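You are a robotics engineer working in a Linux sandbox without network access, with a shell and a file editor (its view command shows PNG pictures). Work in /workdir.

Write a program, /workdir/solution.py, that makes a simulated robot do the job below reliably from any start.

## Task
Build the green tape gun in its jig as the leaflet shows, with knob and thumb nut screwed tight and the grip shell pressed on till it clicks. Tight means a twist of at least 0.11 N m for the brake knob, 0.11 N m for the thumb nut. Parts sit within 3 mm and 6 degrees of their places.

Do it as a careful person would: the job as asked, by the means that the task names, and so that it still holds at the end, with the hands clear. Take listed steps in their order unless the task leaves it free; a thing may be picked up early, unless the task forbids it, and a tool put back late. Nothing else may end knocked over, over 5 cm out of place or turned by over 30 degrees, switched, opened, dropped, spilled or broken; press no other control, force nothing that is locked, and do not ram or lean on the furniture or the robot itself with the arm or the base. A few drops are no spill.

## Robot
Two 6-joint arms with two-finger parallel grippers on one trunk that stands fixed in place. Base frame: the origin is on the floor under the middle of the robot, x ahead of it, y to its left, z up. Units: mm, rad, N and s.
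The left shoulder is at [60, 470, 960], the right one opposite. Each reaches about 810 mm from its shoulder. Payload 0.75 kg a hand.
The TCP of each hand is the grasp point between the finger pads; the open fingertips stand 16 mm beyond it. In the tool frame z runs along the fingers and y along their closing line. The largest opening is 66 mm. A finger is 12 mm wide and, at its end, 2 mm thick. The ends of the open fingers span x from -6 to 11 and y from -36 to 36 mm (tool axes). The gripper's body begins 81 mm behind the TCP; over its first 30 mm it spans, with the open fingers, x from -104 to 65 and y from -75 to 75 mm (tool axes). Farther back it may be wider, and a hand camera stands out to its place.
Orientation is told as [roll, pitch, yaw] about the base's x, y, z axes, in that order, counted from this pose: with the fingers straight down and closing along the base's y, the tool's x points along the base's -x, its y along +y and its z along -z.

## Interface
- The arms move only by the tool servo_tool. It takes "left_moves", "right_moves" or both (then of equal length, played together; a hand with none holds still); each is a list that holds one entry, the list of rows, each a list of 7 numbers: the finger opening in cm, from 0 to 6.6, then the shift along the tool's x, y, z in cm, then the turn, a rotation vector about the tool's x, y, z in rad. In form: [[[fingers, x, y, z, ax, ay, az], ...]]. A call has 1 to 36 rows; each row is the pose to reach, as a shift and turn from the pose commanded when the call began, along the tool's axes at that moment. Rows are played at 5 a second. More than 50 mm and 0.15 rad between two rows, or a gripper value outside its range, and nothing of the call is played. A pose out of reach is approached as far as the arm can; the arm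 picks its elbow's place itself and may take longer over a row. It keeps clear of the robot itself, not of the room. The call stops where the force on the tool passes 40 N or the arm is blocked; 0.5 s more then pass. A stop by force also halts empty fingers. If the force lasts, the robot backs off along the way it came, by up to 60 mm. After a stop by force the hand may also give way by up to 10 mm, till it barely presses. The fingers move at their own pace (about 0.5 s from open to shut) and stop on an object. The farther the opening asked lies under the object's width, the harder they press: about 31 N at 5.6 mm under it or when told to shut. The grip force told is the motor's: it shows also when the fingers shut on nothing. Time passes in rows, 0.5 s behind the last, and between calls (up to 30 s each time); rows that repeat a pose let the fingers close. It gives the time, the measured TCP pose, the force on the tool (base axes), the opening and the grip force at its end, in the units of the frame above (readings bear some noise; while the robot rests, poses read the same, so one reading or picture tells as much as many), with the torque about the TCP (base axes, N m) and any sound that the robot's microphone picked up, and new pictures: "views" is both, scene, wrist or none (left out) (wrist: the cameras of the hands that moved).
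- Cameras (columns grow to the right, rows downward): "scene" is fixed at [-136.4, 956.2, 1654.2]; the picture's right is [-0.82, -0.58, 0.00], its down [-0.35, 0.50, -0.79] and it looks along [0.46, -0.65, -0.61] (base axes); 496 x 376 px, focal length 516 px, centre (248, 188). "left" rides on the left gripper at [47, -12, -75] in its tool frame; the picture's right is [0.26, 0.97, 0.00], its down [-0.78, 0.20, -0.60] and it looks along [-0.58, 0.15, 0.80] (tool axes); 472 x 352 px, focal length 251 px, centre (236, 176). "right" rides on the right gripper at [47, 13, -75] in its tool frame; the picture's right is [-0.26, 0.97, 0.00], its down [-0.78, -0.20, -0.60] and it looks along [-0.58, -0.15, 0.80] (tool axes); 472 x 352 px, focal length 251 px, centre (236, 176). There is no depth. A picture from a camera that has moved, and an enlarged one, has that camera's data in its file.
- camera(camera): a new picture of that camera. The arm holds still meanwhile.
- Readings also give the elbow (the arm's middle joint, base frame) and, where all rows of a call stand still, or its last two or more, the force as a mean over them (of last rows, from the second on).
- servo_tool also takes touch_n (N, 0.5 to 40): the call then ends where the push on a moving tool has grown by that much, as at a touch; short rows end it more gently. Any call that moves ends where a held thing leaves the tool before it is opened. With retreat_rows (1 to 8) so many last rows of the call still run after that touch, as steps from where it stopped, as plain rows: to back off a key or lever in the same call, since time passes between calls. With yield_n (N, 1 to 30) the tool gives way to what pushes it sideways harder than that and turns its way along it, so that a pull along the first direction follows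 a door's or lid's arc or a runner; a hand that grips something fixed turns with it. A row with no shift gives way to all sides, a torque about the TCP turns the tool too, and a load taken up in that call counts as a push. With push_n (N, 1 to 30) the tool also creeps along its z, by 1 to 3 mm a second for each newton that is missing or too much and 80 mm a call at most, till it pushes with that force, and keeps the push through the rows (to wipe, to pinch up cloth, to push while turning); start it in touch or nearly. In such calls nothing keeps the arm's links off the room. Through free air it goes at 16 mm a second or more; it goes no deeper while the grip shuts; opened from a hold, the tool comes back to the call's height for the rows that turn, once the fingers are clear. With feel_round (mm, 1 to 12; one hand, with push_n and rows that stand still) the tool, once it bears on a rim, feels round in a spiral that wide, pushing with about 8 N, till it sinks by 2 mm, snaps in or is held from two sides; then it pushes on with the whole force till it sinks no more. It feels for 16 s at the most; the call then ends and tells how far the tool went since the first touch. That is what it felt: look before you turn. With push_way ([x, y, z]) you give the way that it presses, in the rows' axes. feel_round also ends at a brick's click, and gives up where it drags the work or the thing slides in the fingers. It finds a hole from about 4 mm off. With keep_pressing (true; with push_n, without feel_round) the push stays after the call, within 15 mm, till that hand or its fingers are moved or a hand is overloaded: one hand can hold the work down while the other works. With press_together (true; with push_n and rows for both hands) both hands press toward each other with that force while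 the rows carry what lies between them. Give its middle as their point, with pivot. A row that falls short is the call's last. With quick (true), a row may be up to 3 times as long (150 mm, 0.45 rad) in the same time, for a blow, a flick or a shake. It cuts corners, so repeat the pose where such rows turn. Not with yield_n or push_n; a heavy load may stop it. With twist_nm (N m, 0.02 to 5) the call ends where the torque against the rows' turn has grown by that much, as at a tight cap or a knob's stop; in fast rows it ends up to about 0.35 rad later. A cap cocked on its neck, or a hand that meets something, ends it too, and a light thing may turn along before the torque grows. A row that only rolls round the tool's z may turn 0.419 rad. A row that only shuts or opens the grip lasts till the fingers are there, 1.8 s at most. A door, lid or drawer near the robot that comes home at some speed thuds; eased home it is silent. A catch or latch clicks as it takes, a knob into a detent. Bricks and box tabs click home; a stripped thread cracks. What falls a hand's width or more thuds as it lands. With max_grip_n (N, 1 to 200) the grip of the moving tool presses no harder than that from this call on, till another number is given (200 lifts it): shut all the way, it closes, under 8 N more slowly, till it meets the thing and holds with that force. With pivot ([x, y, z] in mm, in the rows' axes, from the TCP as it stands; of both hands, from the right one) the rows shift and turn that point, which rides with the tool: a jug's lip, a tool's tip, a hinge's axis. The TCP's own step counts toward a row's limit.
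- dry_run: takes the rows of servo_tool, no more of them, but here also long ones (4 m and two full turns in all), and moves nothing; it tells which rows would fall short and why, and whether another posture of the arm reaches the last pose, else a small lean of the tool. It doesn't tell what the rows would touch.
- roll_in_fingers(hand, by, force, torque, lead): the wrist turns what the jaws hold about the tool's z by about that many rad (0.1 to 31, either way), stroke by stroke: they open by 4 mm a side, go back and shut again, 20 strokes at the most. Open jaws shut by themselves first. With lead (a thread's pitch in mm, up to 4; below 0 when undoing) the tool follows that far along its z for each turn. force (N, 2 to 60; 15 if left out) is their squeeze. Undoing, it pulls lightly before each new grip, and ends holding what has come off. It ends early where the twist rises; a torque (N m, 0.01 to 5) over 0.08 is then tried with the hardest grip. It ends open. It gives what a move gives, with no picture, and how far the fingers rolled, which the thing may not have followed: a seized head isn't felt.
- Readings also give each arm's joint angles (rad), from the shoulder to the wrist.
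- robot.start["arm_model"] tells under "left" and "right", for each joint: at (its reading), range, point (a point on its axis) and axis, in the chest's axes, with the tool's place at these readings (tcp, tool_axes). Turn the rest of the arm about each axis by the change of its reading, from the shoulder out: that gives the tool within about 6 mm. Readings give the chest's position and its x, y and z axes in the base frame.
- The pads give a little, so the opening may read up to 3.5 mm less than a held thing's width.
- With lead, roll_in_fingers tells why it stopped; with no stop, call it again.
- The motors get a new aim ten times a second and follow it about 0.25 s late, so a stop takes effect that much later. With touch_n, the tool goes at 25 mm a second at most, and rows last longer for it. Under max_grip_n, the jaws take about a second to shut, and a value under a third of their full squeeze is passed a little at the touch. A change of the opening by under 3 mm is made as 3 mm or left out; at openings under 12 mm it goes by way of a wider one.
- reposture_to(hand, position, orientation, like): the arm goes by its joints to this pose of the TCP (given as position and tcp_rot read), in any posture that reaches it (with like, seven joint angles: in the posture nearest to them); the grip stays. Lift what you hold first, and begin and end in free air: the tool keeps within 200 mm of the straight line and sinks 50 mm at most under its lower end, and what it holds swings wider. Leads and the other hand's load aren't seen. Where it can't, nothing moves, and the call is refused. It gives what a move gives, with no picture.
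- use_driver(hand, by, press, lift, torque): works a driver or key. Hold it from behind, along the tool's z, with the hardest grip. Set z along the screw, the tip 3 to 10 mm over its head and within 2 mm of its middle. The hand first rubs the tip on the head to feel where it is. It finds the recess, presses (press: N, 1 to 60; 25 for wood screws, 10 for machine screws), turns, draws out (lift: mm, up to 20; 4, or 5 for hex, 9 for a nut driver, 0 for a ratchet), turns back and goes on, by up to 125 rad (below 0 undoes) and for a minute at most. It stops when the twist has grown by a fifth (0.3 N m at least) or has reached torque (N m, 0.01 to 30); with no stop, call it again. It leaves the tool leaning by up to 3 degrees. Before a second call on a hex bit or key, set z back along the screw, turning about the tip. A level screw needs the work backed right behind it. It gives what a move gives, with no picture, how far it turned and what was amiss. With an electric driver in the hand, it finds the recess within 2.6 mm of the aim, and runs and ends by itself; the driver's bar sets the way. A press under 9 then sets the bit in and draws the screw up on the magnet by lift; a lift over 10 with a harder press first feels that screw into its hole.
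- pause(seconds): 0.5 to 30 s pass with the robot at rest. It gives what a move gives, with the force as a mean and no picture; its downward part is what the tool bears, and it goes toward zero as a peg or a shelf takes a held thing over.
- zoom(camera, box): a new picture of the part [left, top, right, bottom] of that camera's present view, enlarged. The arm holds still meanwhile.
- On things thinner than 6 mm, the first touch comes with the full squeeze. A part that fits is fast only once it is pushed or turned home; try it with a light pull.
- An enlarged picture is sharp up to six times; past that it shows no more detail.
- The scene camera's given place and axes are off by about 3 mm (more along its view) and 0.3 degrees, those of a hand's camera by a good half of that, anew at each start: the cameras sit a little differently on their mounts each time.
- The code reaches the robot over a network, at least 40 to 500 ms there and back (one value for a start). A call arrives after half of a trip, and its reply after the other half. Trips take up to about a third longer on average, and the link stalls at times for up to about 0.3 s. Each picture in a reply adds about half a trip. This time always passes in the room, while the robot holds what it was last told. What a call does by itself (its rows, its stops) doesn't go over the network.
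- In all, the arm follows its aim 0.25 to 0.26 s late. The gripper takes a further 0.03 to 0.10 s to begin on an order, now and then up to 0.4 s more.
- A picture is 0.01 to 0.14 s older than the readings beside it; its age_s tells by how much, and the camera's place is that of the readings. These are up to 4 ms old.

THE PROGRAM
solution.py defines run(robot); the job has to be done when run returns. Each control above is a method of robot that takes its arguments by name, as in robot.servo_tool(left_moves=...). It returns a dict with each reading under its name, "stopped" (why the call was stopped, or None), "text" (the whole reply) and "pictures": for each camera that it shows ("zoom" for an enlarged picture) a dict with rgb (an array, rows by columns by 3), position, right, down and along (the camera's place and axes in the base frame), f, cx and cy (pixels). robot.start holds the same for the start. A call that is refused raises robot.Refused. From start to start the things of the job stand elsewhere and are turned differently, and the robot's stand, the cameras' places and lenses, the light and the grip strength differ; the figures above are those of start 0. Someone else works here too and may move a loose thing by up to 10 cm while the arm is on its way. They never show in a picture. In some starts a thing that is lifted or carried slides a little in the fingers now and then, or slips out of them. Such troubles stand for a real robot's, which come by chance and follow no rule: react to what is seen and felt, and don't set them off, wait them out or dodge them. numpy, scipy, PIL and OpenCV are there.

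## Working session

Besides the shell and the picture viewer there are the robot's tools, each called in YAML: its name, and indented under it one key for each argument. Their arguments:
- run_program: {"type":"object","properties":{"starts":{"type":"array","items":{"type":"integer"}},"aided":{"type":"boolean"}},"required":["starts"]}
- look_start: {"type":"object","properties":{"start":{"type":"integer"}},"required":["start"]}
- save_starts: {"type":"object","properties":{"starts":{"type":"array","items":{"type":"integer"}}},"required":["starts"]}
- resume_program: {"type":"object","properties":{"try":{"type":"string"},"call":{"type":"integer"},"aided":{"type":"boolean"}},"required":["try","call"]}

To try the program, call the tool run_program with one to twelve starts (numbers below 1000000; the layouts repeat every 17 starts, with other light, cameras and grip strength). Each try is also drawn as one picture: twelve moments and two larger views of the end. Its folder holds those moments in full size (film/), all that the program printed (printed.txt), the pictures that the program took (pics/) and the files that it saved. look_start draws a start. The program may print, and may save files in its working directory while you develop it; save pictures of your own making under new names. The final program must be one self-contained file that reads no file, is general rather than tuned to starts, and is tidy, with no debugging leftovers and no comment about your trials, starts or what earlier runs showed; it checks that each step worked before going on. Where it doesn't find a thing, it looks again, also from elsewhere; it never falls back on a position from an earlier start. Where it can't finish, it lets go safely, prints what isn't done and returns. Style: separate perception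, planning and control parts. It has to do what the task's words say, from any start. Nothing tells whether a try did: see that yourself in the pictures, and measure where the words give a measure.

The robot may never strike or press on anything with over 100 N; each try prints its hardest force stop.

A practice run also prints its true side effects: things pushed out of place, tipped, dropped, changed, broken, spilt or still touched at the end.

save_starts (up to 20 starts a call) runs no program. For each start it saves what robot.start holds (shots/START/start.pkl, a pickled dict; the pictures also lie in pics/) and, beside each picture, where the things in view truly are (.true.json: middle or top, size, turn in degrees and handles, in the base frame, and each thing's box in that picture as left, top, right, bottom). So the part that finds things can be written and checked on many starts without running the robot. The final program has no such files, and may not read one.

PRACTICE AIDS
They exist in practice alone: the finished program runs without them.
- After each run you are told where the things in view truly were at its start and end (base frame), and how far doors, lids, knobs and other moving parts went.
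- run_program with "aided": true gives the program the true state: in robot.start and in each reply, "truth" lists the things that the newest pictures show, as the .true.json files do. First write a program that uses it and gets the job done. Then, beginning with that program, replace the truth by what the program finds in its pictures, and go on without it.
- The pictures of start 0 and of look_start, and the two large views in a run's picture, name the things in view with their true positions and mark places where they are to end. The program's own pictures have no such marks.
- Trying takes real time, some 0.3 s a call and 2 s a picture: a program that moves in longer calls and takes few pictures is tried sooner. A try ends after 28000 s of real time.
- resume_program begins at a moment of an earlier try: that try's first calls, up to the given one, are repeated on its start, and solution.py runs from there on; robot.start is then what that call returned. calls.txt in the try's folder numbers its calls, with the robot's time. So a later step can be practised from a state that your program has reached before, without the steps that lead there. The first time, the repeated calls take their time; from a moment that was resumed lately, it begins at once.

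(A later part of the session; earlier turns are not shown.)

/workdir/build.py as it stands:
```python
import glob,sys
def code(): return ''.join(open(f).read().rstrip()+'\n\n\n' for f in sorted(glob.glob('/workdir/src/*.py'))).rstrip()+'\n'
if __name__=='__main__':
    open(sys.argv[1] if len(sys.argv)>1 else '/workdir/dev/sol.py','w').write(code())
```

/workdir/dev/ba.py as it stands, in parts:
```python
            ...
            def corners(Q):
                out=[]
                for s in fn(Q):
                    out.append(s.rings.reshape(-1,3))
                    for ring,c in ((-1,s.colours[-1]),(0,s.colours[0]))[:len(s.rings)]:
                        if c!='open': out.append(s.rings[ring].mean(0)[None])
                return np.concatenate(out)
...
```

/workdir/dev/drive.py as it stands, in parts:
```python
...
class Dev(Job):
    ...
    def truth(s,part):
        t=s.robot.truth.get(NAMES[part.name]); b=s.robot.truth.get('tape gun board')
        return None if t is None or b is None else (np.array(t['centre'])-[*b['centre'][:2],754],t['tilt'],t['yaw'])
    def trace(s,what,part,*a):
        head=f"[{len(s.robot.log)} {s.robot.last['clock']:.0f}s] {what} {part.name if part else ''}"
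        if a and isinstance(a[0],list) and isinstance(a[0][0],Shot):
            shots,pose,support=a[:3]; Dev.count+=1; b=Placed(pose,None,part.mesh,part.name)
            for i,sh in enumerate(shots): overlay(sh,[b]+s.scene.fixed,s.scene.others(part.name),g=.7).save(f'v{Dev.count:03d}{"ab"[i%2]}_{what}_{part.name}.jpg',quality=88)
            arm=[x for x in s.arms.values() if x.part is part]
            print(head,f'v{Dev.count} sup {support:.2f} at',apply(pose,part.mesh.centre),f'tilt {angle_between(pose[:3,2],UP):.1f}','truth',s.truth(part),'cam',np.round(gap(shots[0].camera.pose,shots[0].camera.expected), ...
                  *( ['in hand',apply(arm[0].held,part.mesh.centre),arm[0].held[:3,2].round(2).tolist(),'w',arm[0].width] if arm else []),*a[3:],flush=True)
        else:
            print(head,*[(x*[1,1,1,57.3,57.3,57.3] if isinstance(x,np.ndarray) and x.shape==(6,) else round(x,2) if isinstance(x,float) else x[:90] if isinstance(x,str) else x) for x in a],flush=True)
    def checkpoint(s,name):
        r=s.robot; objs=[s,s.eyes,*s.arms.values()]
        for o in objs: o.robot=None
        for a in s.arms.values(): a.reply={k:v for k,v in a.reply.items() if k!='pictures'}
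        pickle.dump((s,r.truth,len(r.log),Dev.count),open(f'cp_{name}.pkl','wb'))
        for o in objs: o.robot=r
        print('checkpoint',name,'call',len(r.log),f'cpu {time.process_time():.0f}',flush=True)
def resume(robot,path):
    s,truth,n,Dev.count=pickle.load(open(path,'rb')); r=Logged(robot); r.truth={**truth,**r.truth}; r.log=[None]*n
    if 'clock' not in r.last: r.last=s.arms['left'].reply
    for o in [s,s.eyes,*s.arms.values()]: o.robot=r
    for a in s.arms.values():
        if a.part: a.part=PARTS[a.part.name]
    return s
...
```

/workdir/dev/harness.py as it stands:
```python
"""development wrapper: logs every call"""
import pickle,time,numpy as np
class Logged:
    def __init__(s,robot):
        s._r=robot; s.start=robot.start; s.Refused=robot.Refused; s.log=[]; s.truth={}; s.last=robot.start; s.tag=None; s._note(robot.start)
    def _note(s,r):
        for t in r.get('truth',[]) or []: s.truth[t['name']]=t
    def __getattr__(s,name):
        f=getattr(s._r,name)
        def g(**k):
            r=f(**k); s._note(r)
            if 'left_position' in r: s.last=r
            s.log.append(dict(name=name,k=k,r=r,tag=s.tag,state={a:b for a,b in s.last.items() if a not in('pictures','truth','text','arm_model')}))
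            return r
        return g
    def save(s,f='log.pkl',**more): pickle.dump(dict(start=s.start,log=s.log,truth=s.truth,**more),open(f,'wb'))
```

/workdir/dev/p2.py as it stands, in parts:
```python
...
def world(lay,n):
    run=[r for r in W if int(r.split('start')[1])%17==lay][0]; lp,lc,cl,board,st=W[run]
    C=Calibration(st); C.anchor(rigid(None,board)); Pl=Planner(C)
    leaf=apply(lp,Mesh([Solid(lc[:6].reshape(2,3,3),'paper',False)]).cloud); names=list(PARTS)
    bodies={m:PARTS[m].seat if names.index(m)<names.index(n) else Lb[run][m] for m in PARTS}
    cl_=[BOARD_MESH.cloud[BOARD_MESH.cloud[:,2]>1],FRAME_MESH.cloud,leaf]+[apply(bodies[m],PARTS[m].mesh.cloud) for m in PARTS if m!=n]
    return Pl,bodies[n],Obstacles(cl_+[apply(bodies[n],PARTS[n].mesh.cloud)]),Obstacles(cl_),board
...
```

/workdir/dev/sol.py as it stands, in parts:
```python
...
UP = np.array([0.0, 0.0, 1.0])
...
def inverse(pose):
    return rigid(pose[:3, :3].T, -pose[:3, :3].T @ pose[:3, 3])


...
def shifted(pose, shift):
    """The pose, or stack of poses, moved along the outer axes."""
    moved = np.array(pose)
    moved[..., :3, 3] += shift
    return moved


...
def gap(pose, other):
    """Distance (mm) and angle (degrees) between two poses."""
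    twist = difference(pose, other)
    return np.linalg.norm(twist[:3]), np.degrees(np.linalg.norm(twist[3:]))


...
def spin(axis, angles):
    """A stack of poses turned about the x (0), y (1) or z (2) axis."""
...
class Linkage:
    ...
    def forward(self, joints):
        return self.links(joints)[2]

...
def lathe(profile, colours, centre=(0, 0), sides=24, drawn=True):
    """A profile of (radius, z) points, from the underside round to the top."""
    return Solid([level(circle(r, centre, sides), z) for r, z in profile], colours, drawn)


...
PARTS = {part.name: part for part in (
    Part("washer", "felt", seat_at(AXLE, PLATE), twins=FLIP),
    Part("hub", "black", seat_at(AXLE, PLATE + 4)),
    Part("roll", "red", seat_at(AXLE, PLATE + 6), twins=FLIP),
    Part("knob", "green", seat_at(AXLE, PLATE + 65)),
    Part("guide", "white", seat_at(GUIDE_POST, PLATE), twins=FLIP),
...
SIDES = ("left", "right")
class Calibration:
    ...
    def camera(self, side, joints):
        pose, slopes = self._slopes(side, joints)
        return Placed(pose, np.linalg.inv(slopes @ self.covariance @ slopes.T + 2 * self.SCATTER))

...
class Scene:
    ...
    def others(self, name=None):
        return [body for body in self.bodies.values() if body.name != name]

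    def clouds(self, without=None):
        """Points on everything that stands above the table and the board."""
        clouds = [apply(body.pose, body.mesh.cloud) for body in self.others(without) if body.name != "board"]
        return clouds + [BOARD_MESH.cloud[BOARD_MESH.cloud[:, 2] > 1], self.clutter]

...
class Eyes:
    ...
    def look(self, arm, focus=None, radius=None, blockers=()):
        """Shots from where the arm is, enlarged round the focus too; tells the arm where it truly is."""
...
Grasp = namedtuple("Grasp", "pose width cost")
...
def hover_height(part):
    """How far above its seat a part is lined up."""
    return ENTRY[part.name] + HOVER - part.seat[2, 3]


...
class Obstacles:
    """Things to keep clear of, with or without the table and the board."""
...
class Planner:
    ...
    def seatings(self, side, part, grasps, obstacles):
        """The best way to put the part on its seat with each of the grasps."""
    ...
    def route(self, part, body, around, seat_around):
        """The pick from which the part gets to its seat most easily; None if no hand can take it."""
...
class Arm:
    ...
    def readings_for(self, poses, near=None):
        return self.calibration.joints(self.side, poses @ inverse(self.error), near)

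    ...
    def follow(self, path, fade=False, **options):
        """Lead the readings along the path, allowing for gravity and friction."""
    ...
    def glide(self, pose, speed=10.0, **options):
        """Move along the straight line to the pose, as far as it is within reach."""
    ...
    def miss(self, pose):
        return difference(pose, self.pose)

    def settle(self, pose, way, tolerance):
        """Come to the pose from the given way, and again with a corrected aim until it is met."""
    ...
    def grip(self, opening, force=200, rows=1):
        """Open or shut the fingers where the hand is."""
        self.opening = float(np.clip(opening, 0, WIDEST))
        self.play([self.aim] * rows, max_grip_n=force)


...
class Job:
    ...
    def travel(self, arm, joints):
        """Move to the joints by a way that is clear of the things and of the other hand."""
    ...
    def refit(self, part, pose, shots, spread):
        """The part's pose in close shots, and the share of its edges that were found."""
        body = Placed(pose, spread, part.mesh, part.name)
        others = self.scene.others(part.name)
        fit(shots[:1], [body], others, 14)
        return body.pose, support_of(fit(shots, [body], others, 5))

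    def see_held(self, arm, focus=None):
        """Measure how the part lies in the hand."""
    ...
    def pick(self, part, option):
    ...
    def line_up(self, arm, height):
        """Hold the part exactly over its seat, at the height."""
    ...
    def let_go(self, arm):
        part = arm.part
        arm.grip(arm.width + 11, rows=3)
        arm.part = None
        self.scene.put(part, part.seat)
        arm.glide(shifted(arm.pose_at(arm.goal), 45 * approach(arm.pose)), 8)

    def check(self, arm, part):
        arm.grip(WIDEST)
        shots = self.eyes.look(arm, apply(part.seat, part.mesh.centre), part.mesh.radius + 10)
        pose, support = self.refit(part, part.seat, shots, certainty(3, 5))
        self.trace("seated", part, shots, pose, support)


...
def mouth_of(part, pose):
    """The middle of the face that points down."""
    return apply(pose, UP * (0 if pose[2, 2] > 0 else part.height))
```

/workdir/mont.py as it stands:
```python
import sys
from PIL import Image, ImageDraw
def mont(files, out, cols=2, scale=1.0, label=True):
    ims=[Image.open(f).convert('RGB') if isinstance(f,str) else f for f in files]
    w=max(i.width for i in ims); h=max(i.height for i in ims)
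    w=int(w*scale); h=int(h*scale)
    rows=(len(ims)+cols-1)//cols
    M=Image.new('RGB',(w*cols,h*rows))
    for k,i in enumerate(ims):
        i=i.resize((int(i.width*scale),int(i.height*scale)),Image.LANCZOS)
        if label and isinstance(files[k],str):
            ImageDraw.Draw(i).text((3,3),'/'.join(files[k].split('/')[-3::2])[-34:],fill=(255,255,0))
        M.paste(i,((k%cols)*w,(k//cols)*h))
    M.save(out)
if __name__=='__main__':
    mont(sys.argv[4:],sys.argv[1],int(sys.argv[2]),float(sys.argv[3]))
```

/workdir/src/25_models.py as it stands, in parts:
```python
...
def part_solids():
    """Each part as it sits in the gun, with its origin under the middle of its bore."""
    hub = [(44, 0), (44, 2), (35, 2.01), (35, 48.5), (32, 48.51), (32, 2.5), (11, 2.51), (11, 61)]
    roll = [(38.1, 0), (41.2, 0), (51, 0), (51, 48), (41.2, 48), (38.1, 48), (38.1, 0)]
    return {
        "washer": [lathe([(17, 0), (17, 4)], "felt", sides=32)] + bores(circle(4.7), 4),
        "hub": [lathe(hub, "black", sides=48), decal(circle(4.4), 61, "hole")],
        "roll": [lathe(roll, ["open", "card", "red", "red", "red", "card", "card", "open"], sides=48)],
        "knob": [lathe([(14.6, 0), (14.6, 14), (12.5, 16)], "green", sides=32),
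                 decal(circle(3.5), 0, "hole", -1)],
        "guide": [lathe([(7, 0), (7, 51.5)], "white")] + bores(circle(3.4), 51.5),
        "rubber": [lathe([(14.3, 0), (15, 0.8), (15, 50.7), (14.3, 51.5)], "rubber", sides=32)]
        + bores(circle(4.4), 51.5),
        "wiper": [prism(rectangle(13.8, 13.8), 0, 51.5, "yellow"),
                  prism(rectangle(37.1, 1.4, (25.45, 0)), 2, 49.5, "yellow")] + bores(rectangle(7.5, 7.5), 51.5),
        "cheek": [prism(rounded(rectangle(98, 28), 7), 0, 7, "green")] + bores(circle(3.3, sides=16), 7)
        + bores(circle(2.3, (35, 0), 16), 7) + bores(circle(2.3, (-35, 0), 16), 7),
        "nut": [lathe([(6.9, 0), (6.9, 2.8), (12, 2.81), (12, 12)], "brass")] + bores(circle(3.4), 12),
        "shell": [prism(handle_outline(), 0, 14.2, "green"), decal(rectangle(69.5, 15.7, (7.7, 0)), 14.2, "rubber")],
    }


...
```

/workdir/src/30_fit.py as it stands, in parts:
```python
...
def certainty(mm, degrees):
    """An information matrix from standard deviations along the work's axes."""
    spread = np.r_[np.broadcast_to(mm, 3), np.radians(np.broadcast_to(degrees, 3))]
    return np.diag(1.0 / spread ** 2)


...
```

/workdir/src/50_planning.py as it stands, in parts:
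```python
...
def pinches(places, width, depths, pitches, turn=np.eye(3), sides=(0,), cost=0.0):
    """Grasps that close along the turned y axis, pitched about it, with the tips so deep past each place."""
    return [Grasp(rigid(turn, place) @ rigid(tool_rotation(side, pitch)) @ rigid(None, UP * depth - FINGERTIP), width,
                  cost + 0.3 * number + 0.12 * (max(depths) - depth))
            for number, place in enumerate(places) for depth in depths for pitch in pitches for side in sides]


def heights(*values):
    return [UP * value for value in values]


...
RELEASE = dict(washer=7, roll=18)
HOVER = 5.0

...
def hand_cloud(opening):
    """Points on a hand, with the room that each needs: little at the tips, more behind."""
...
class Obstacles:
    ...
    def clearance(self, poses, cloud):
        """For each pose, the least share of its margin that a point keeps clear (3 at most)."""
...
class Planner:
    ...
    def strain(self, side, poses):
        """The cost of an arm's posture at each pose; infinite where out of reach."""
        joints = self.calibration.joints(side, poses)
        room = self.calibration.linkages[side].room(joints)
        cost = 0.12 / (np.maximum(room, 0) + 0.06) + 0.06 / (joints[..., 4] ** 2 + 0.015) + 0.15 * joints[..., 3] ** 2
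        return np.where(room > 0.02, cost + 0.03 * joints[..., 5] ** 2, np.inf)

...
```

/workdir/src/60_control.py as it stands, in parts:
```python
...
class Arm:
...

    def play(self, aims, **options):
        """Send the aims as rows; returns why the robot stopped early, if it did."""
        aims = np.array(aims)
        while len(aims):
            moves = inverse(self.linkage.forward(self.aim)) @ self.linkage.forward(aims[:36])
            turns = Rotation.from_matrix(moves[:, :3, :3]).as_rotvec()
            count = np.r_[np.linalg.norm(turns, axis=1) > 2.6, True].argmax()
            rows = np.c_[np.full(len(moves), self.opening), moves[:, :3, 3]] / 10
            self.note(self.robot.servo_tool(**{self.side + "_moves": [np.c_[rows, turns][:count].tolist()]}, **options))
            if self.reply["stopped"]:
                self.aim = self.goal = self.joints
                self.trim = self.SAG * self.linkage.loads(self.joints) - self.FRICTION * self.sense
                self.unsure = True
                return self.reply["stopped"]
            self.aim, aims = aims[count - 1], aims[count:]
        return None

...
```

View /workdir/tmp/m.png

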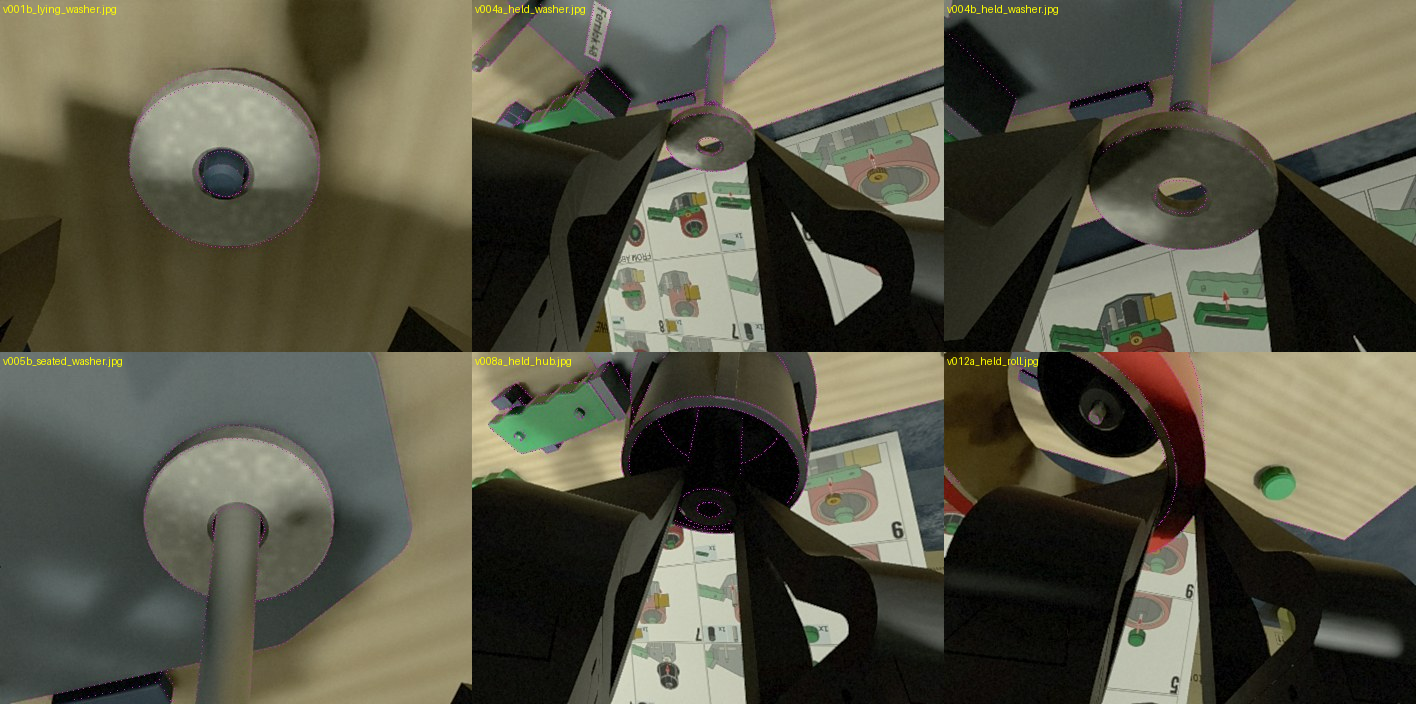

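```bash
cd /workdir && cat >> src/50_planning.py <<'E'

    def stroke(self, side, part, obstacles):
        """The longest clockwise turn about a threaded part's axis: (worth, the hand's poses round the seat)."""
        headings = np.arange(270, -271, -5.0)
        opening = int(2 * part.mesh.corners[:, 0].max() + 12)
        best = (0.0, None)
        for grasp in pinches(heights(GRIP_HEIGHT[part.name]), 0, [4], range(-55, 61, 5)):
            poses = part.seat @ spin(2, np.radians(headings)) @ grasp.pose
            joints = self.calibration.joints(side, poses)
            good = np.isfinite(self.strain(side, poses) + self.strain(side, shifted(poses, UP * 14)))
            good &= (np.abs(joints[:, 4]) > 0.22) & (np.abs(joints[:, 3]) < 1.5)
            good[1:] &= np.abs(np.diff(joints, axis=0)).max(1) < 0.3
            run = longest_run(good)
            if run.stop - run.start > best[0]:
                poses = poses[run]
                poses = poses[longest_run(obstacles.clearance(poses, hand_cloud(opening)) > 1.1)]
                spare = max(len(poses) - 31, 0)
                poses = poses[spare // 2:len(poses) - (spare + 1) // 2]
                best = max(best, (len(poses) * (0.6 - 0.4 * grasp.pose[2, 2]), poses), key=lambda entry: entry[0])
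        return best


def longest_run(flags):
    """The slice of the longest stretch of true flags."""
    changes = np.flatnonzero(np.diff(np.r_[0, flags, 0])).reshape(-1, 2)
    return slice(*max(changes, key=lambda run: run[1] - run[0], default=(0, 0)))
E
sed -i 's/^HOVER = 5.0/GRIP_HEIGHT = dict(knob=8.0, nut=8.0)\nHOVER = 5.0/' src/50_planning.py; python3 build.py; cd dev; cat > p3.py <<'E'
from p2 import *
for lay in (0,1,2,5,10):
  for n in('knob','nut'):
    Pl,pose,o,so,board=world(lay,n); t0=time.time(); line=f'{board[:2]} {n}'
    for h in SIDES:
        w,P=Pl.stroke(h,PARTS[n],so)
        line+=f' | {h} none' if P is None else f" | {h} span {5*len(P)-5} lean {np.degrees(np.arccos(-P[0,2,2])):.0f}{'+' if P[0,2,0]<0 else '-'} j6 min {np.abs(Pl.calibration.joints(h,P)[:,4]).min():.2f}"
    print(line,round(time.time()-t0,1))
E
OMP_NUM_THREADS=1 python3 p3.py
```

```text
[505. 100.] knob | left span 150 lean 0- j6 min 1.41 | right none 3.6
[505. 100.] nut | left span 150 lean 0- j6 min 1.25 | right span 50 lean 45+ j6 min 0.50 3.5
[555. -50.] knob | left span 80 lean 45+ j6 min 0.40 | right span 55 lean 50+ j6 min 0.39 0.4
[555. -50.] nut | left span 95 lean 40+ j6 min 0.47 | right span 125 lean 35+ j6 min 0.51 0.7
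[505.   0.] knob | left span 130 lean 30+ j6 min 0.64 | right span 55 lean 50+ j6 min 0.39 1.0
[505.   0.] nut | left span 150 lean 15+ j6 min 1.04 | right span 120 lean 35+ j6 min 0.51 1.4
[505.  50.] knob | left span 150 lean 10+ j6 min 1.19 | right none 1.6
[505.  50.] nut | left span 150 lean 0- j6 min 1.39 | right span 85 lean 40+ j6 min 0.49 3.1
[555.  50.] knob | left span 125 lean 40+ j6 min 0.36 | right none 1.1
[555.  50.] nut | left span 150 lean 15+ j6 min 1.04 | right span 60 lean 45+ j6 min 0.46 1.5
```

```bash
cd /workdir && cat > solution.py <<'E'
import sys; sys.path.insert(0,'/workdir/dev')
from drive import *
def run(robot):
    job=resume(robot,'/workdir/runs/011_start2/cp_roll.pkl'); n='knob'
    part=PARTS[n]; c,o=job.planner.route(part,job.scene.bodies[n],Obstacles(job.scene.clouds()),Obstacles(job.scene.clouds(n)))
    job.pick(part,o); arm=job.arms[o.side]
    s=job.planner.seatings(arm.side,part,[Grasp(inverse(arm.held),arm.width,0)],Obstacles(job.scene.clouds()))[0]; print('seat cost',s.cost)
    h=hover_height(part); job.travel(arm,arm.readings_for(shifted(s.pose,UP*(h+18)))); arm.glide(shifted(s.pose,UP*h),6)
    seat=job.line_up(arm,h); top=shifted(seat,UP*h)@inverse(arm.held); job.checkpoint('hover')
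    for d in (4,6,8,10,12,14):
        t=shifted(top,-UP*d); arm.glide(t,4); job.trace('down',part,d,mouth_of(part,arm.pose@arm.held),arm.miss(t),arm.force,job.truth(part))
        if arm.miss(t)[2]<-3: break
    job.see_held(arm); arm.glide(shifted(t,UP*2)); z=mouth_of(part,arm.pose@arm.held)[2]
    job.let_go(arm); job.check(arm,part); job.checkpoint('placed')
    w,P=job.planner.stroke(arm.side,part,Obstacles(job.scene.clouds(n))); rise=z-part.seat[2,3]
    arm.opening=42; job.travel(arm,arm.readings_for(shifted(P[0],UP*(rise+25))))
    for k in range(14):
        Q=shifted(P,UP*rise); arm.settle(Q[0],UP,1.0)
        shots=job.eyes.look(arm,part.seat[:3,3]+UP*(rise+4),30); pose,su=job.refit(part,shifted(part.seat,UP*rise),shots,certainty([.5,.5,2],2)); job.trace('screw',part,shots,pose,su); rise=pose[2,3]-part.seat[2,3]
        Q=shifted(P,UP*rise); arm.grip(0,10,7); f0=arm.force; t0=arm.torque
        path=arm.readings_for(Q); m=len(path)//2
        arm.follow(path[1:m]); a=(arm.miss(Q[m-1]),arm.force,arm.torque[2]); arm.follow(path[m:]); job.trace('stroke',part,k,arm.width,float(t0[2]),*a,arm.miss(Q[-1]),arm.force,float(arm.torque[2]),arm.reply['stopped'] or '',[l for l in arm.reply['text'].split('\n') if 'sound' in l or 'heard' in l])
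        arm.grip(42,rows=2); arm.follow(np.r_[path[::-2],path[:1]])
    job.checkpoint('screwed')
E
```

```text
(no output)
```

resume_program:
  try: "011_start2"
  call: 88
  aided: true

```text
start 2: the program crashed; ended at 307 s after 59 calls; force stops 0; side effects: none; picture: runs/012_start2/film.png
truly, at the start (base frame, mm): felt washer middle [430.0, 175.0, 765.0], turned -90.0 degrees; tape hub middle [337.0, 214.0, 778.0], turned 95.0 degrees; red tape roll middle [587.0, 321.0, 778.0], turned 81.0 degrees; rubber roller middle [487.0, -164.0, 780.0], turned -117.0 degrees; guide roller middle [442.0, -192.0, 780.0], turned -17.0 degrees; tape wiper middle [533.0, -386.0, 745.0], turned -5.0 degrees; cheek plate middle [530.0, -255.0, 765.0], turned -90.0 degrees; brake knob middle [590.0, 225.0, 762.0], turned -121.0 degrees; thumb nut middle [399.0, 14.0, 760.0], turned 11.0 degrees; grip shell middle [600.0, -255.0, 761.0], turned -90.0 degrees; tape gun board middle [505.0, 0.0, 757.0], turned -90.0 degrees; tape gun frame middle [514.0, -11.0, 793.0], turned -90.0 degrees
truly, at the end (base frame, mm): tape hub middle [550.0, 76.0, 791.0], turned -146.0 degrees; red tape roll middle [551.0, 76.0, 788.0], turned 79.0 degrees; rubber roller middle [487.0, -164.0, 780.0], turned -117.0 degrees; guide roller middle [442.0, -192.0, 780.0], turned -17.0 degrees; tape wiper middle [533.0, -386.0, 745.0], turned -5.0 degrees; cheek plate middle [530.0, -255.0, 765.0], turned -90.0 degrees; brake knob middle [550.0, 76.0, 836.0], turned 98.0 degrees; thumb nut middle [399.0, 14.0, 760.0], turned 11.0 degrees; grip shell middle [600.0, -255.0, 761.0], turned -90.0 degrees; tape gun frame middle [514.0, -11.0, 793.0], turned -90.0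 degrees; tape gun board middle [505.0, 0.0, 757.0], turned -90.0 degrees; tape gun leaflet middle [768.0, -9.0, 873.0], turned -87.0 degrees; first clear tape length middle [829.0, 406.0, 776.0], turned to -0.0 degrees (shut 0.0, open 140.0); orange gun brake knob middle [721.0, -464.0, 823.0], turned to 0.0 degrees (shut 0.0, open 180.0)
truly, parts that move: orange gun brake knob turns from 0 (shut) to 180 (open) degrees: 0 at the start, 0 to 0 on the way, 0 at the end; orange gun hub turns from 0 (shut) to 360 (open) degrees: -0 at the start, -0 to -0 on the way, -0 at the end; orange gun tape guide turns from 0 (shut) to 38 (open) degrees: -0.2 at the start, -0.2 to -0.2 on the way, -0.2 at the end; orange gun roller turns from 0 (shut) to 360 (open) degrees: -0 at the start, -0 to -0 on the way, -0 at the end; first clear tape length turns from 0 (shut) to 140 (open) degrees: -0 at the start, -0 to -0 on the way, -0 at the end
9 0.1] in hand [ 6.2  0.1 11.5] [-0.29, -0.0, -0.96] w 28.9
[120 257s] line up knob [-0.8  0.4 -0.7] 0.31
checkpoint hover call 125 cpu 4
[126 270s] down knob 4 [45.6 75.7 79.4] [ 0.  -0.1 -0.4 -0.2  0.1  0.1] [ 1.2 -0.1  1.9] (array([45., 76., 87.]), 3, -132.0)
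[127 272s] down knob 6 [45.  76.  75.6] [ 0.7 -0.4  1.4 -0.2  0.1  0.2] [ 0.4 -0.7  0. ] (array([45., 76., 84.]), 3, -132.0)
[128 273s] down knob 8 [45.3 75.7 74.3] [ 0.3 -0.2  0.7 -0.1 -0.   0.1] [-0.4  0.8  1.7] (array([45., 76., 82.]), 0, -132.0)
[129 275s] down knob 10 [45.4 75.7 74.2] [ 0.2 -0.2 -1.2 -0.   0.1  0.1] [-0.8  1.4  6.6] (array([45., 76., 82.]), 0, -132.0)
[130 277s] down knob 12 [45.6 75.6 74.2] [-0.  -0.1 -3.2 -0.   0.1  0.1] [-1.8  1.9  8.5] (array([45., 76., 82.]), 0, -132.0)
[132 277s] held knob v20 sup 0.77 at [44.9 76.2 83. ] tilt 2.7 truth (array([45., 76., 82.]), 0, -132.0) cam [1.1 0.3] in hand [ 6.3  0.1 11.1] [-0.33, 0.01, -0.94] w 28.9
[138 285s] seated knob v21 sup 0.61 at [45.  76.2 82.4] tilt 5.7 truth (array([46., 76., 82.]), 0, -132.0) cam [1.3 0.3]
checkpoint placed call 138 cpu 5
[142 294s] screw knob v22 sup 0.75 at [46.1 75.6 83.2] tilt 1.6 truth (array([46., 76., 82.]), 0, -132.0) cam [0. 0.]
[145 305s] stroke knob 0 29.3 0.06 [ 1.1 -1.3  5.6 -0.6 -0.3  0. ] [ 7.2 -4.9 -5. ] 0.05 [ 0.4 -1.2  4.7 -0.4  0.3  0.1] [-6.9  2.9 -3.6] 0.07  []
Traceback (most recent call last):
  File "solution.py", line 23, in run
    arm.grip(42,rows=2); arm.follow(np.r_[path[::-2],path[:1]])
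                         ~~~~~~~~~~^^^^^^^^^^^^^^^^^^^^^^^^^^^^
  File "/workdir/dev/sol.py", line 1618, in follow
    return self.play(aims, **options)
           ~~~~~~~~~^^^^^^^^^^^^^^^^^
  File "/workdir/dev/sol.py", line 1600, in play
    self.note(self.robot.servo_tool(**{self.side + "_moves": [np.c_[rows, turns][:count].tolist()]}, **options))
              ~~~~~~~~~~~~~~~~~~~~~^^^^^^^^^^^^^^^^^^^^^^^^^^^^^^^^^^^^^^^^^^^^^^^^^^^^^^^^^^^^^^^^^^^^^^^^^^^^
  File "/workdir/dev/harness.py", line 11, in g
    r=f(**k); s._note(r)
Refused: row 2 steps farther than a row can; nothing moved
```

```bash
cd /workdir/runs/012_start2 && head -16 printed.txt | cut -c1-220;  python3 ../../mont.py ../../tmp/m.png 3 1.0 v016b* v019b* v020b* v021a* v021b* v022b*
```

```text
[92 211s] lying knob v14 sup 0.77 at [ 86.7 225.    5.9] tilt 2.2 truth (array([ 85., 225.,   8.]), 0, -121.0) cam [0.5 0.1]
[94 216s] at grasp knob [-0.2  0.4 -0.3  0.1 -0.   0.1]
[98 221s] held knob v15 sup 0.78 at [ 85.  226.3  50.6] tilt 3.0 truth (array([ 84., 226.,  51.]), 1, -121.0) cam [0.9 0.3] in hand [ 5.5  0.2 12.5] [-0.27, -0.01, -0.96] w 28.9
seat cost 1.1137380255424636
[102 228s] held knob v16 sup 0.75 at [42.1 76.6 88.3] tilt 1.2 truth (array([42., 76., 88.]), 2, -132.0) cam [0.5 0.1] in hand [ 6.3  0.1 10.9] [-0.28, -0.0, -0.96] w 28.9
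[102 228s] line up knob [ 3.6 -1.2  2.7] 1.2
[108 237s] held knob v17 sup 0.78 at [46.5 75.3 91.2] tilt 0.7 truth (array([46., 75., 91.]), 3, -132.0) cam [0.6 0.2] in hand [ 6.1  0.2 11.7] [-0.29, -0.01, -0.96] w 28.9
[108 237s] line up knob [-0.9  0.1 -0.2] 0.65
[115 249s] held knob v18 sup 0.77 at [44.5 74.5 91.1] tilt 0.5 truth (array([44., 74., 91.]), 4, -132.0) cam [1.  0.2] in hand [ 6.2  0.1 11.5] [-0.28, 0.0, -0.96] w 28.9
[115 249s] line up knob [ 1.1  1.1 -0.1] 0.5
[120 257s] held knob v19 sup 0.79 at [46.4 75.  91.7] tilt 0.3 truth (array([46., 75., 91.]), 3, -132.0) cam [0.9 0.1] in hand [ 6.2  0.1 11.5] [-0.29, -0.0, -0.96] w 28.9
[120 257s] line up knob [-0.8  0.4 -0.7] 0.31
checkpoint hover call 125 cpu 4
[126 270s] down knob 4 [45.6 75.7 79.4] [ 0.  -0.1 -0.4 -0.2  0.1  0.1] [ 1.2 -0.1  1.9] (array([45., 76., 87.]), 3, -132.0)
[127 272s] down knob 6 [45.  76.  75.6] [ 0.7 -0.4  1.4 -0.2  0.1  0.2] [ 0.4 -0.7  0. ] (array([45., 76., 84.]), 3, -132.0)
[128 273s] down knob 8 [45.3 75.7 74.3] [ 0.3 -0.2  0.7 -0.1 -0.   0.1] [-0.4  0.8  1.7] (array([45., 76., 82.]), 0, -132.0)
```

View /workdir/tmp/m.png

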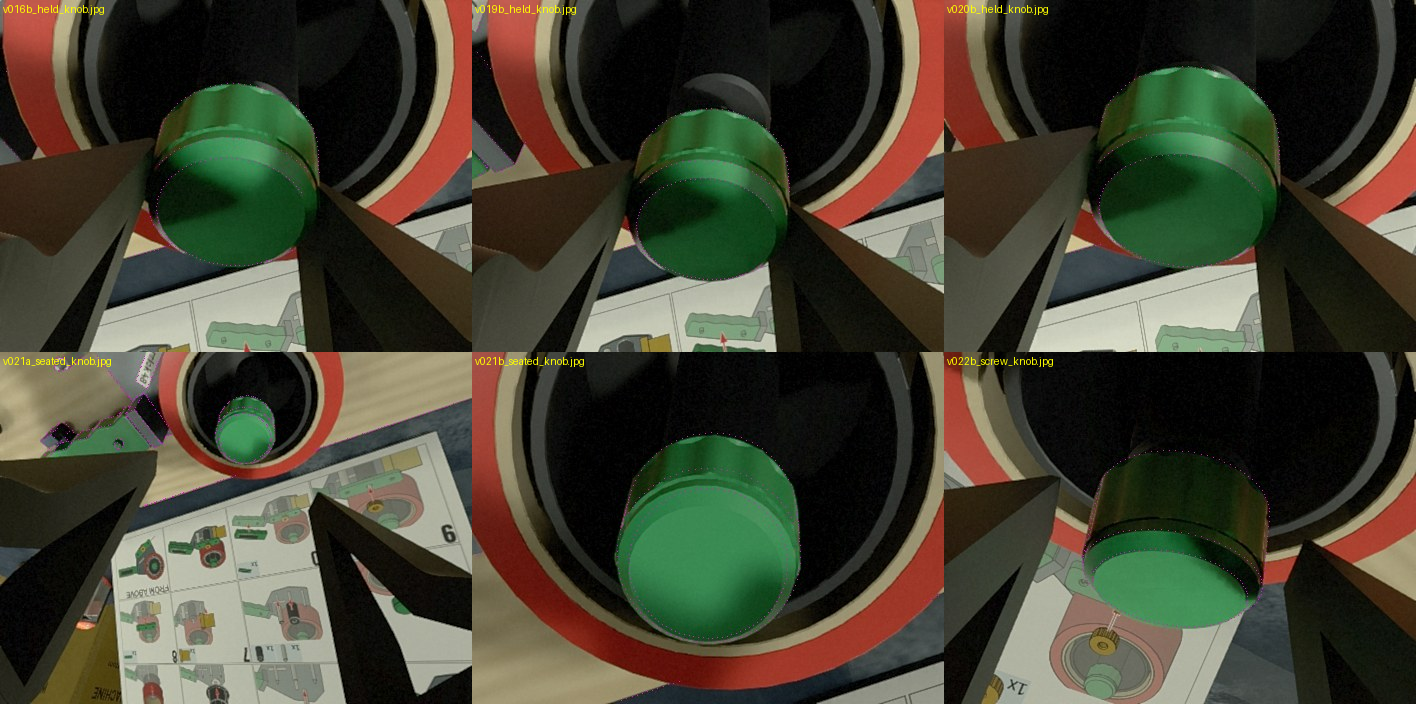

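```bash
cd /workdir/runs/012_start2 && ls pics | tr '\n' ' '; python3 - <<'E'
from PIL import Image
import glob,numpy as np,sys
sys.path.insert(0,'/workdir')
from mont import mont
F=sorted(glob.glob('pics/*zoom.png'))
ims=[Image.fromarray((255*(np.array(Image.open(F[i]).convert('RGB'))/255)**.6).astype('uint8')).crop((80,40,400,340)) for i in (0,-2,-1)]
mont(ims,'/workdir/tmp/m.png',3,1.6)
E
```

```text
108_zoom.json 108_zoom.png 111_left.json 111_left.png 112_zoom.json 112_zoom.png 118_left.json 118_left.png 119_zoom.json 119_zoom.png 123_left.json 123_left.png 124_zoom.json 124_zoom.png 130_left.json 130_left.png 131_zoom.json 131_zoom.png 137_left.json 137_left.png 138_zoom.json 138_zoom.png 143_left.json 143_left.png 144_zoom.json 144_zoom.png 156_left.json 156_left.png 157_zoom.json 157_zoom.png 163_left.json 163_left.png 164_zoom.json 164_zoom.png 167_left.json 167_left.png 168_zoom.json 168_zoom.png 
```

View /workdir/tmp/m.png

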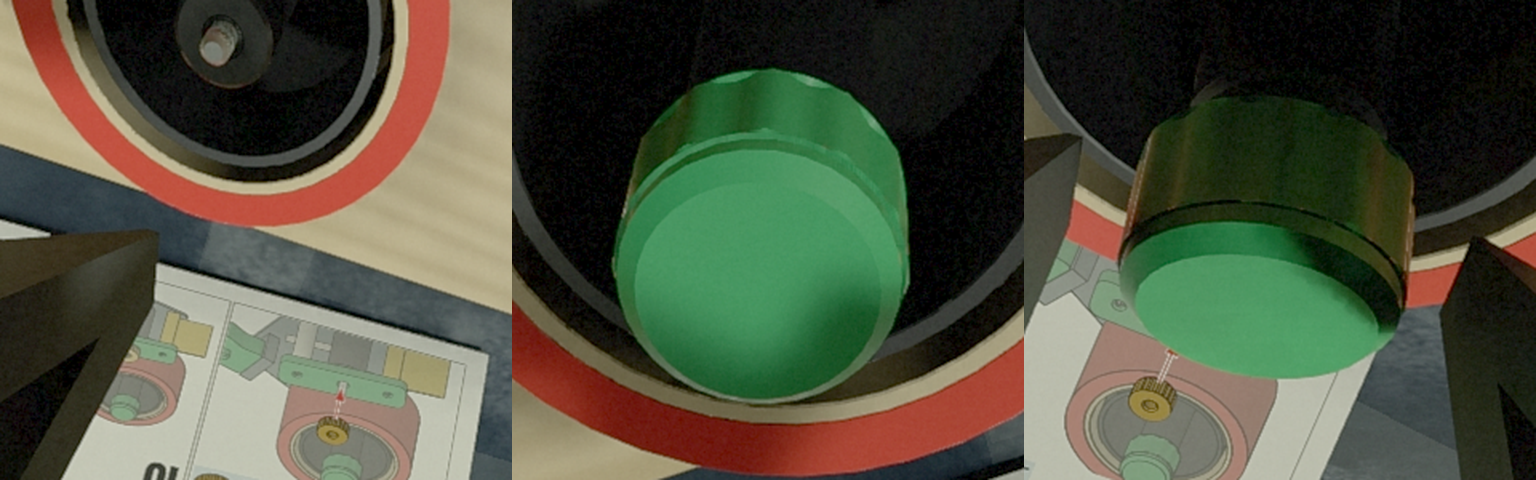

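```bash
cd /workdir && python3 - <<'E'
p='src/60_control.py'; s=open(p).read()
s=s.replace('''        aims = np.array(aims)
        while len(aims):''','''        aims = self.subdivided(aims)
        while len(aims):''')
s=s.replace('''    def play(self, aims, **options):''','''    def subdivided(self, aims):
        """The aims, with more put in wherever a step is longer than a row may be."""
        rows = [self.aim]
        for aim in aims:
            mm, degrees = gap(*self.linkage.forward(np.array([rows[-1], aim])))
            rows.extend(np.linspace(rows[-1], aim, 2 + int(max(mm / 42, degrees / 7.5, np.abs(aim - rows[-1]).max() / 0.2)))[1:])
        return np.array(rows[1:])

    def play(self, aims, **options):''')
open(p,'w').write(s)
p='src/25_models.py'; s=open(p).read()
s=s.replace('lathe([(14.6, 0), (14.6, 14), (12.5, 16)], "green", sides=32)','lathe([(14.6, 0), (14.6, 11.8), (14.2, 11.81), (14.2, 14), (12, 16)], "green", sides=32)')
open(p,'w').write(s)
p='dev/drive.py'; s=open(p).read()
s=s.replace('''            arm=[x for x in s.arms.values() if x.part is part]''','''            pickle.dump(dict(name=part.name,what=what,pose=pose,truth=s.truth(part),shots=[dict(rgb=np.round(np.exp(sh.log)-18).astype('uint8'),f=sh.f,cx=sh.middle[0]+.5,cy=sh.middle[1]+.5,free=np.packbits(sh.free),wood=sh.wood) for sh in shots],camera=shots[0].camera.pose,expected=shots[0].camera.expected,others={b.name:b.pose for b in s.scene.others(part.name)}),open(f'v{Dev.count:03d}.pkl','wb'))
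            arm=[x for x in s.arms.values() if x.part is part]''')
open(p,'w').write(s)
E
python3 build.py; cat > solution.py <<'E'
import sys; sys.path.insert(0,'/workdir/dev')
from drive import *
def run(robot):
    job=resume(robot,'/workdir/runs/012_start2/cp_placed.pkl'); n='knob'; part=PARTS[n]; arm=job.arms['left']
    w,P=job.planner.stroke(arm.side,part,Obstacles(job.scene.clouds(n))); rise=6.2
    arm.opening=42; job.travel(arm,arm.readings_for(shifted(P[0],UP*(rise+25))))
    def st(t,T): job.trace(t,None,arm.miss(T),'F',arm.force,'Tz',float(arm.torque[2]),'w',arm.width,arm.reply['stopped'] or '',[l for l in arm.reply['text'].split('\n') if not l.startswith(('left','right','chest','clock'))],job.truth(part))
    for k in range(20):
        Q=shifted(P,UP*rise); arm.settle(Q[0],UP,1.5); st('start',Q[0])
        if k%3==0:
            shots=job.eyes.look(arm,part.seat[:3,3]+UP*(rise+4),30); pose,su=job.refit(part,shifted(part.seat,UP*rise),shots,certainty([.5,.5,2],.2)); job.trace('screw',part,shots,pose,su)
        arm.grip(0,10,6); st('shut',Q[0])
        path=arm.readings_for(Q); m=len(path)//2
        arm.follow(path[1:m]); st('mid',Q[m-1]); arm.follow(path[m:],views='wrist'); st('end',Q[-1]); rise=job.truth(part)[0][2]-76
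        arm.grip(42,rows=2); arm.follow(np.r_[path[::-2],path[:1]])
    job.checkpoint('screwed')
E
```

```text
(no output)
```

resume_program:
  try: "012_start2"
  call: 138
  aided: true

```text
start 2: the program ran to its end; ended at 724 s after 149 calls; force stops 0; side effects: none; picture: runs/013_start2/film.png
truly, at the start (base frame, mm): felt washer middle [430.0, 175.0, 765.0], turned -90.0 degrees; tape hub middle [337.0, 214.0, 778.0], turned 95.0 degrees; red tape roll middle [587.0, 321.0, 778.0], turned 81.0 degrees; rubber roller middle [487.0, -164.0, 780.0], turned -117.0 degrees; guide roller middle [442.0, -192.0, 780.0], turned -17.0 degrees; tape wiper middle [533.0, -386.0, 745.0], turned -5.0 degrees; cheek plate middle [530.0, -255.0, 765.0], turned -90.0 degrees; brake knob middle [590.0, 225.0, 762.0], turned -121.0 degrees; thumb nut middle [399.0, 14.0, 760.0], turned 11.0 degrees; grip shell middle [600.0, -255.0, 761.0], turned -90.0 degrees; tape gun board middle [505.0, 0.0, 757.0], turned -90.0 degrees; tape gun frame middle [514.0, -11.0, 793.0], turned -90.0 degrees
truly, at the end (base frame, mm): tape hub middle [551.0, 75.0, 791.0], turned -147.0 degrees; red tape roll middle [551.0, 75.0, 788.0], turned 79.0 degrees; rubber roller middle [487.0, -164.0, 780.0], turned -117.0 degrees; guide roller middle [442.0, -192.0, 780.0], turned -17.0 degrees; tape wiper middle [533.0, -386.0, 745.0], turned -5.0 degrees; cheek plate middle [530.0, -255.0, 765.0], turned -90.0 degrees; brake knob middle [551.0, 75.0, 830.0], turned -133.0 degrees; thumb nut middle [399.0, 14.0, 760.0], turned 11.0 degrees; grip shell middle [600.0, -255.0, 761.0], turned -90.0 degrees; tape gun frame middle [514.0, -11.0, 793.0],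 turned -91.0 degrees; tape gun board middle [505.0, 0.0, 757.0], turned -90.0 degrees; tape gun leaflet middle [768.0, -9.0, 873.0], turned -87.0 degrees; orange gun brake knob middle [721.0, -464.0, 823.0], turned to 0.0 degrees (shut 0.0, open 180.0)
truly, parts that move: orange gun brake knob turns from 0 (shut) to 180 (open) degrees: 0 at the start, 0 to 0 on the way, 0 at the end; first clear tape length turns from 0 (shut) to 140 (open) degrees: -0 at the start, -0 to -0 on the way, -0 at the end
), 0, 69.0) cam [0. 0.]
[257 629s] shut  [-0.3  0.1 -0.6 -0.4  0.4 -0.2] F [-4.6  5.2  0.7] Tz -0.09 w 29.4  [] (array([45., 75., 77.]), 0, 69.0)
[258 632s] mid  [ 0.2 -0.2 -0.7 -0.5  0.1  0.4] F [ 4.3 -3.6 -0.6] Tz 0.04 w 29.4  [] (array([45., 75., 77.]), 0, 8.0)
[259 636s] end  [-0.4 -0.3 -0.  -0.6  0.5  0.2] F [-7.1  3.5 -1.7] Tz 0.06 w 29.4  [] (array([45., 76., 77.]), 0, -62.0)
[262 646s] start  [-0.3 -0.3 -1.4  0.1  0.  -0.3] F [-5.4  6.5  0.5] Tz -0.02 w 42.4  [] (array([45., 76., 77.]), 0, -62.0)
[263 648s] shut  [-0.1 -0.1  4.4 -0.2 -0.  -0. ] F [-1.1  1.8  0. ] Tz -0.02 w 29.1  [] (array([45., 76., 77.]), 0, -62.0)
[264 652s] mid  [ 1.2 -1.   4.3 -0.3 -0.3 -0.3] F [ 6.  -5.9 -2.2] Tz 0.12 w 29.4  [] (array([45., 76., 76.]), 0, -119.0)
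[265 656s] end  [-1.7 -3.3  2.8 -0.7 -0.1 -0.5] F [-6.1  2.9 -0.1] Tz 0.1 w 29.1  [] (array([46., 75., 76.]), 0, -133.0)
[268 665s] start  [ 0.1 -0.5 -0.2 -0.2  0.1 -0. ] F [-6.1  5.2  0.3] Tz 0.0 w 42.0  [] (array([46., 75., 76.]), 0, -133.0)
[269 668s] shut  [ 0.6  0.3  4.8 -0.2 -0.4 -0.1] F [-4.6  4.8 -0.9] Tz 0.0 w 29.3  [] (array([45., 76., 77.]), 0, -133.0)
[270 672s] mid  [ 1.5 -1.2  4.5 -0.4 -0.6 -0.2] F [ 6.1 -5.5 -0.1] Tz 0.11 w 29.5  [] (array([46., 75., 76.]), 0, -133.0)
[271 675s] end  [-2.1 -4.6  2.9 -0.7 -0.1 -0.6] F [-2.9  2.1 -1.9] Tz 0.11 w 29.1  [] (array([46., 75., 76.]), 0, -133.0)
[274 685s] start  [ 0.4 -0.3 -1.3  0.1  0.1  0.1] F [-5.5  7.7 -0.2] Tz -0.07 w 42.1  [] (array([46., 75., 76.]), 0, -133.0)
[276 685s] screw knob v28 sup 0.79 at [46.2 74.8 77. ] tilt 0.0 truth (array([46., 75., 76.]), 0, -133.0) cam [0. 0.]
[277 689s] shut  [-0.4  0.4 -2.4 -0.1  0.2 -0.3] F [ 0.5 -0.3  2. ] Tz 0.1 w 29.3  [] (array([46., 75., 76.]), 0, -133.0)
[278 692s] mid  [-0.4  0.1 -1.1 -0.1  0.1 -0.5] F [ 5.5 -4.4 -0.5] Tz 0.12 w 29.5  [] (array([46., 75., 76.]), 0, -133.0)
[279 696s] end  [-1.3 -0.8 -0.5 -0.3 -0.1 -0.5] F [-7.3  2.8 -1.2] Tz 0.16 w 29.1  [] (array([46., 75., 76.]), 0, -133.0)
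[282 706s] start  [-0.3 -0.1 -1.9 -0.1 -0.   0. ] F [-5.6  6.8  1. ] Tz -0.02 w 42.1  [] (array([46., 75., 76.]), 0, -133.0)
[283 709s] shut  [ 0.5  0.4 -0.9 -0.1  0.1 -0.1] F [ 0.2  0.8 -0.2] Tz 0.11 w 29.3  [] (array([46., 75., 77.]), 0, -133.0)
[284 712s] mid  [ 0.3 -0.6 -0.1 -0.  -0.  -0.1] F [ 6.8 -5.8 -0.3] Tz 0.16 w 29.5  [] (array([46., 75., 76.]), 0, -133.0)
[285 716s] end  [-0.9 -1.5  0.1 -0.2  0.2 -0.5] F [-7.7  2.7  0.6] Tz 0.07 w 29.2  [] (array([46., 75., 76.]), 0, -133.0)
checkpoint screwed call 287 cpu 5
```

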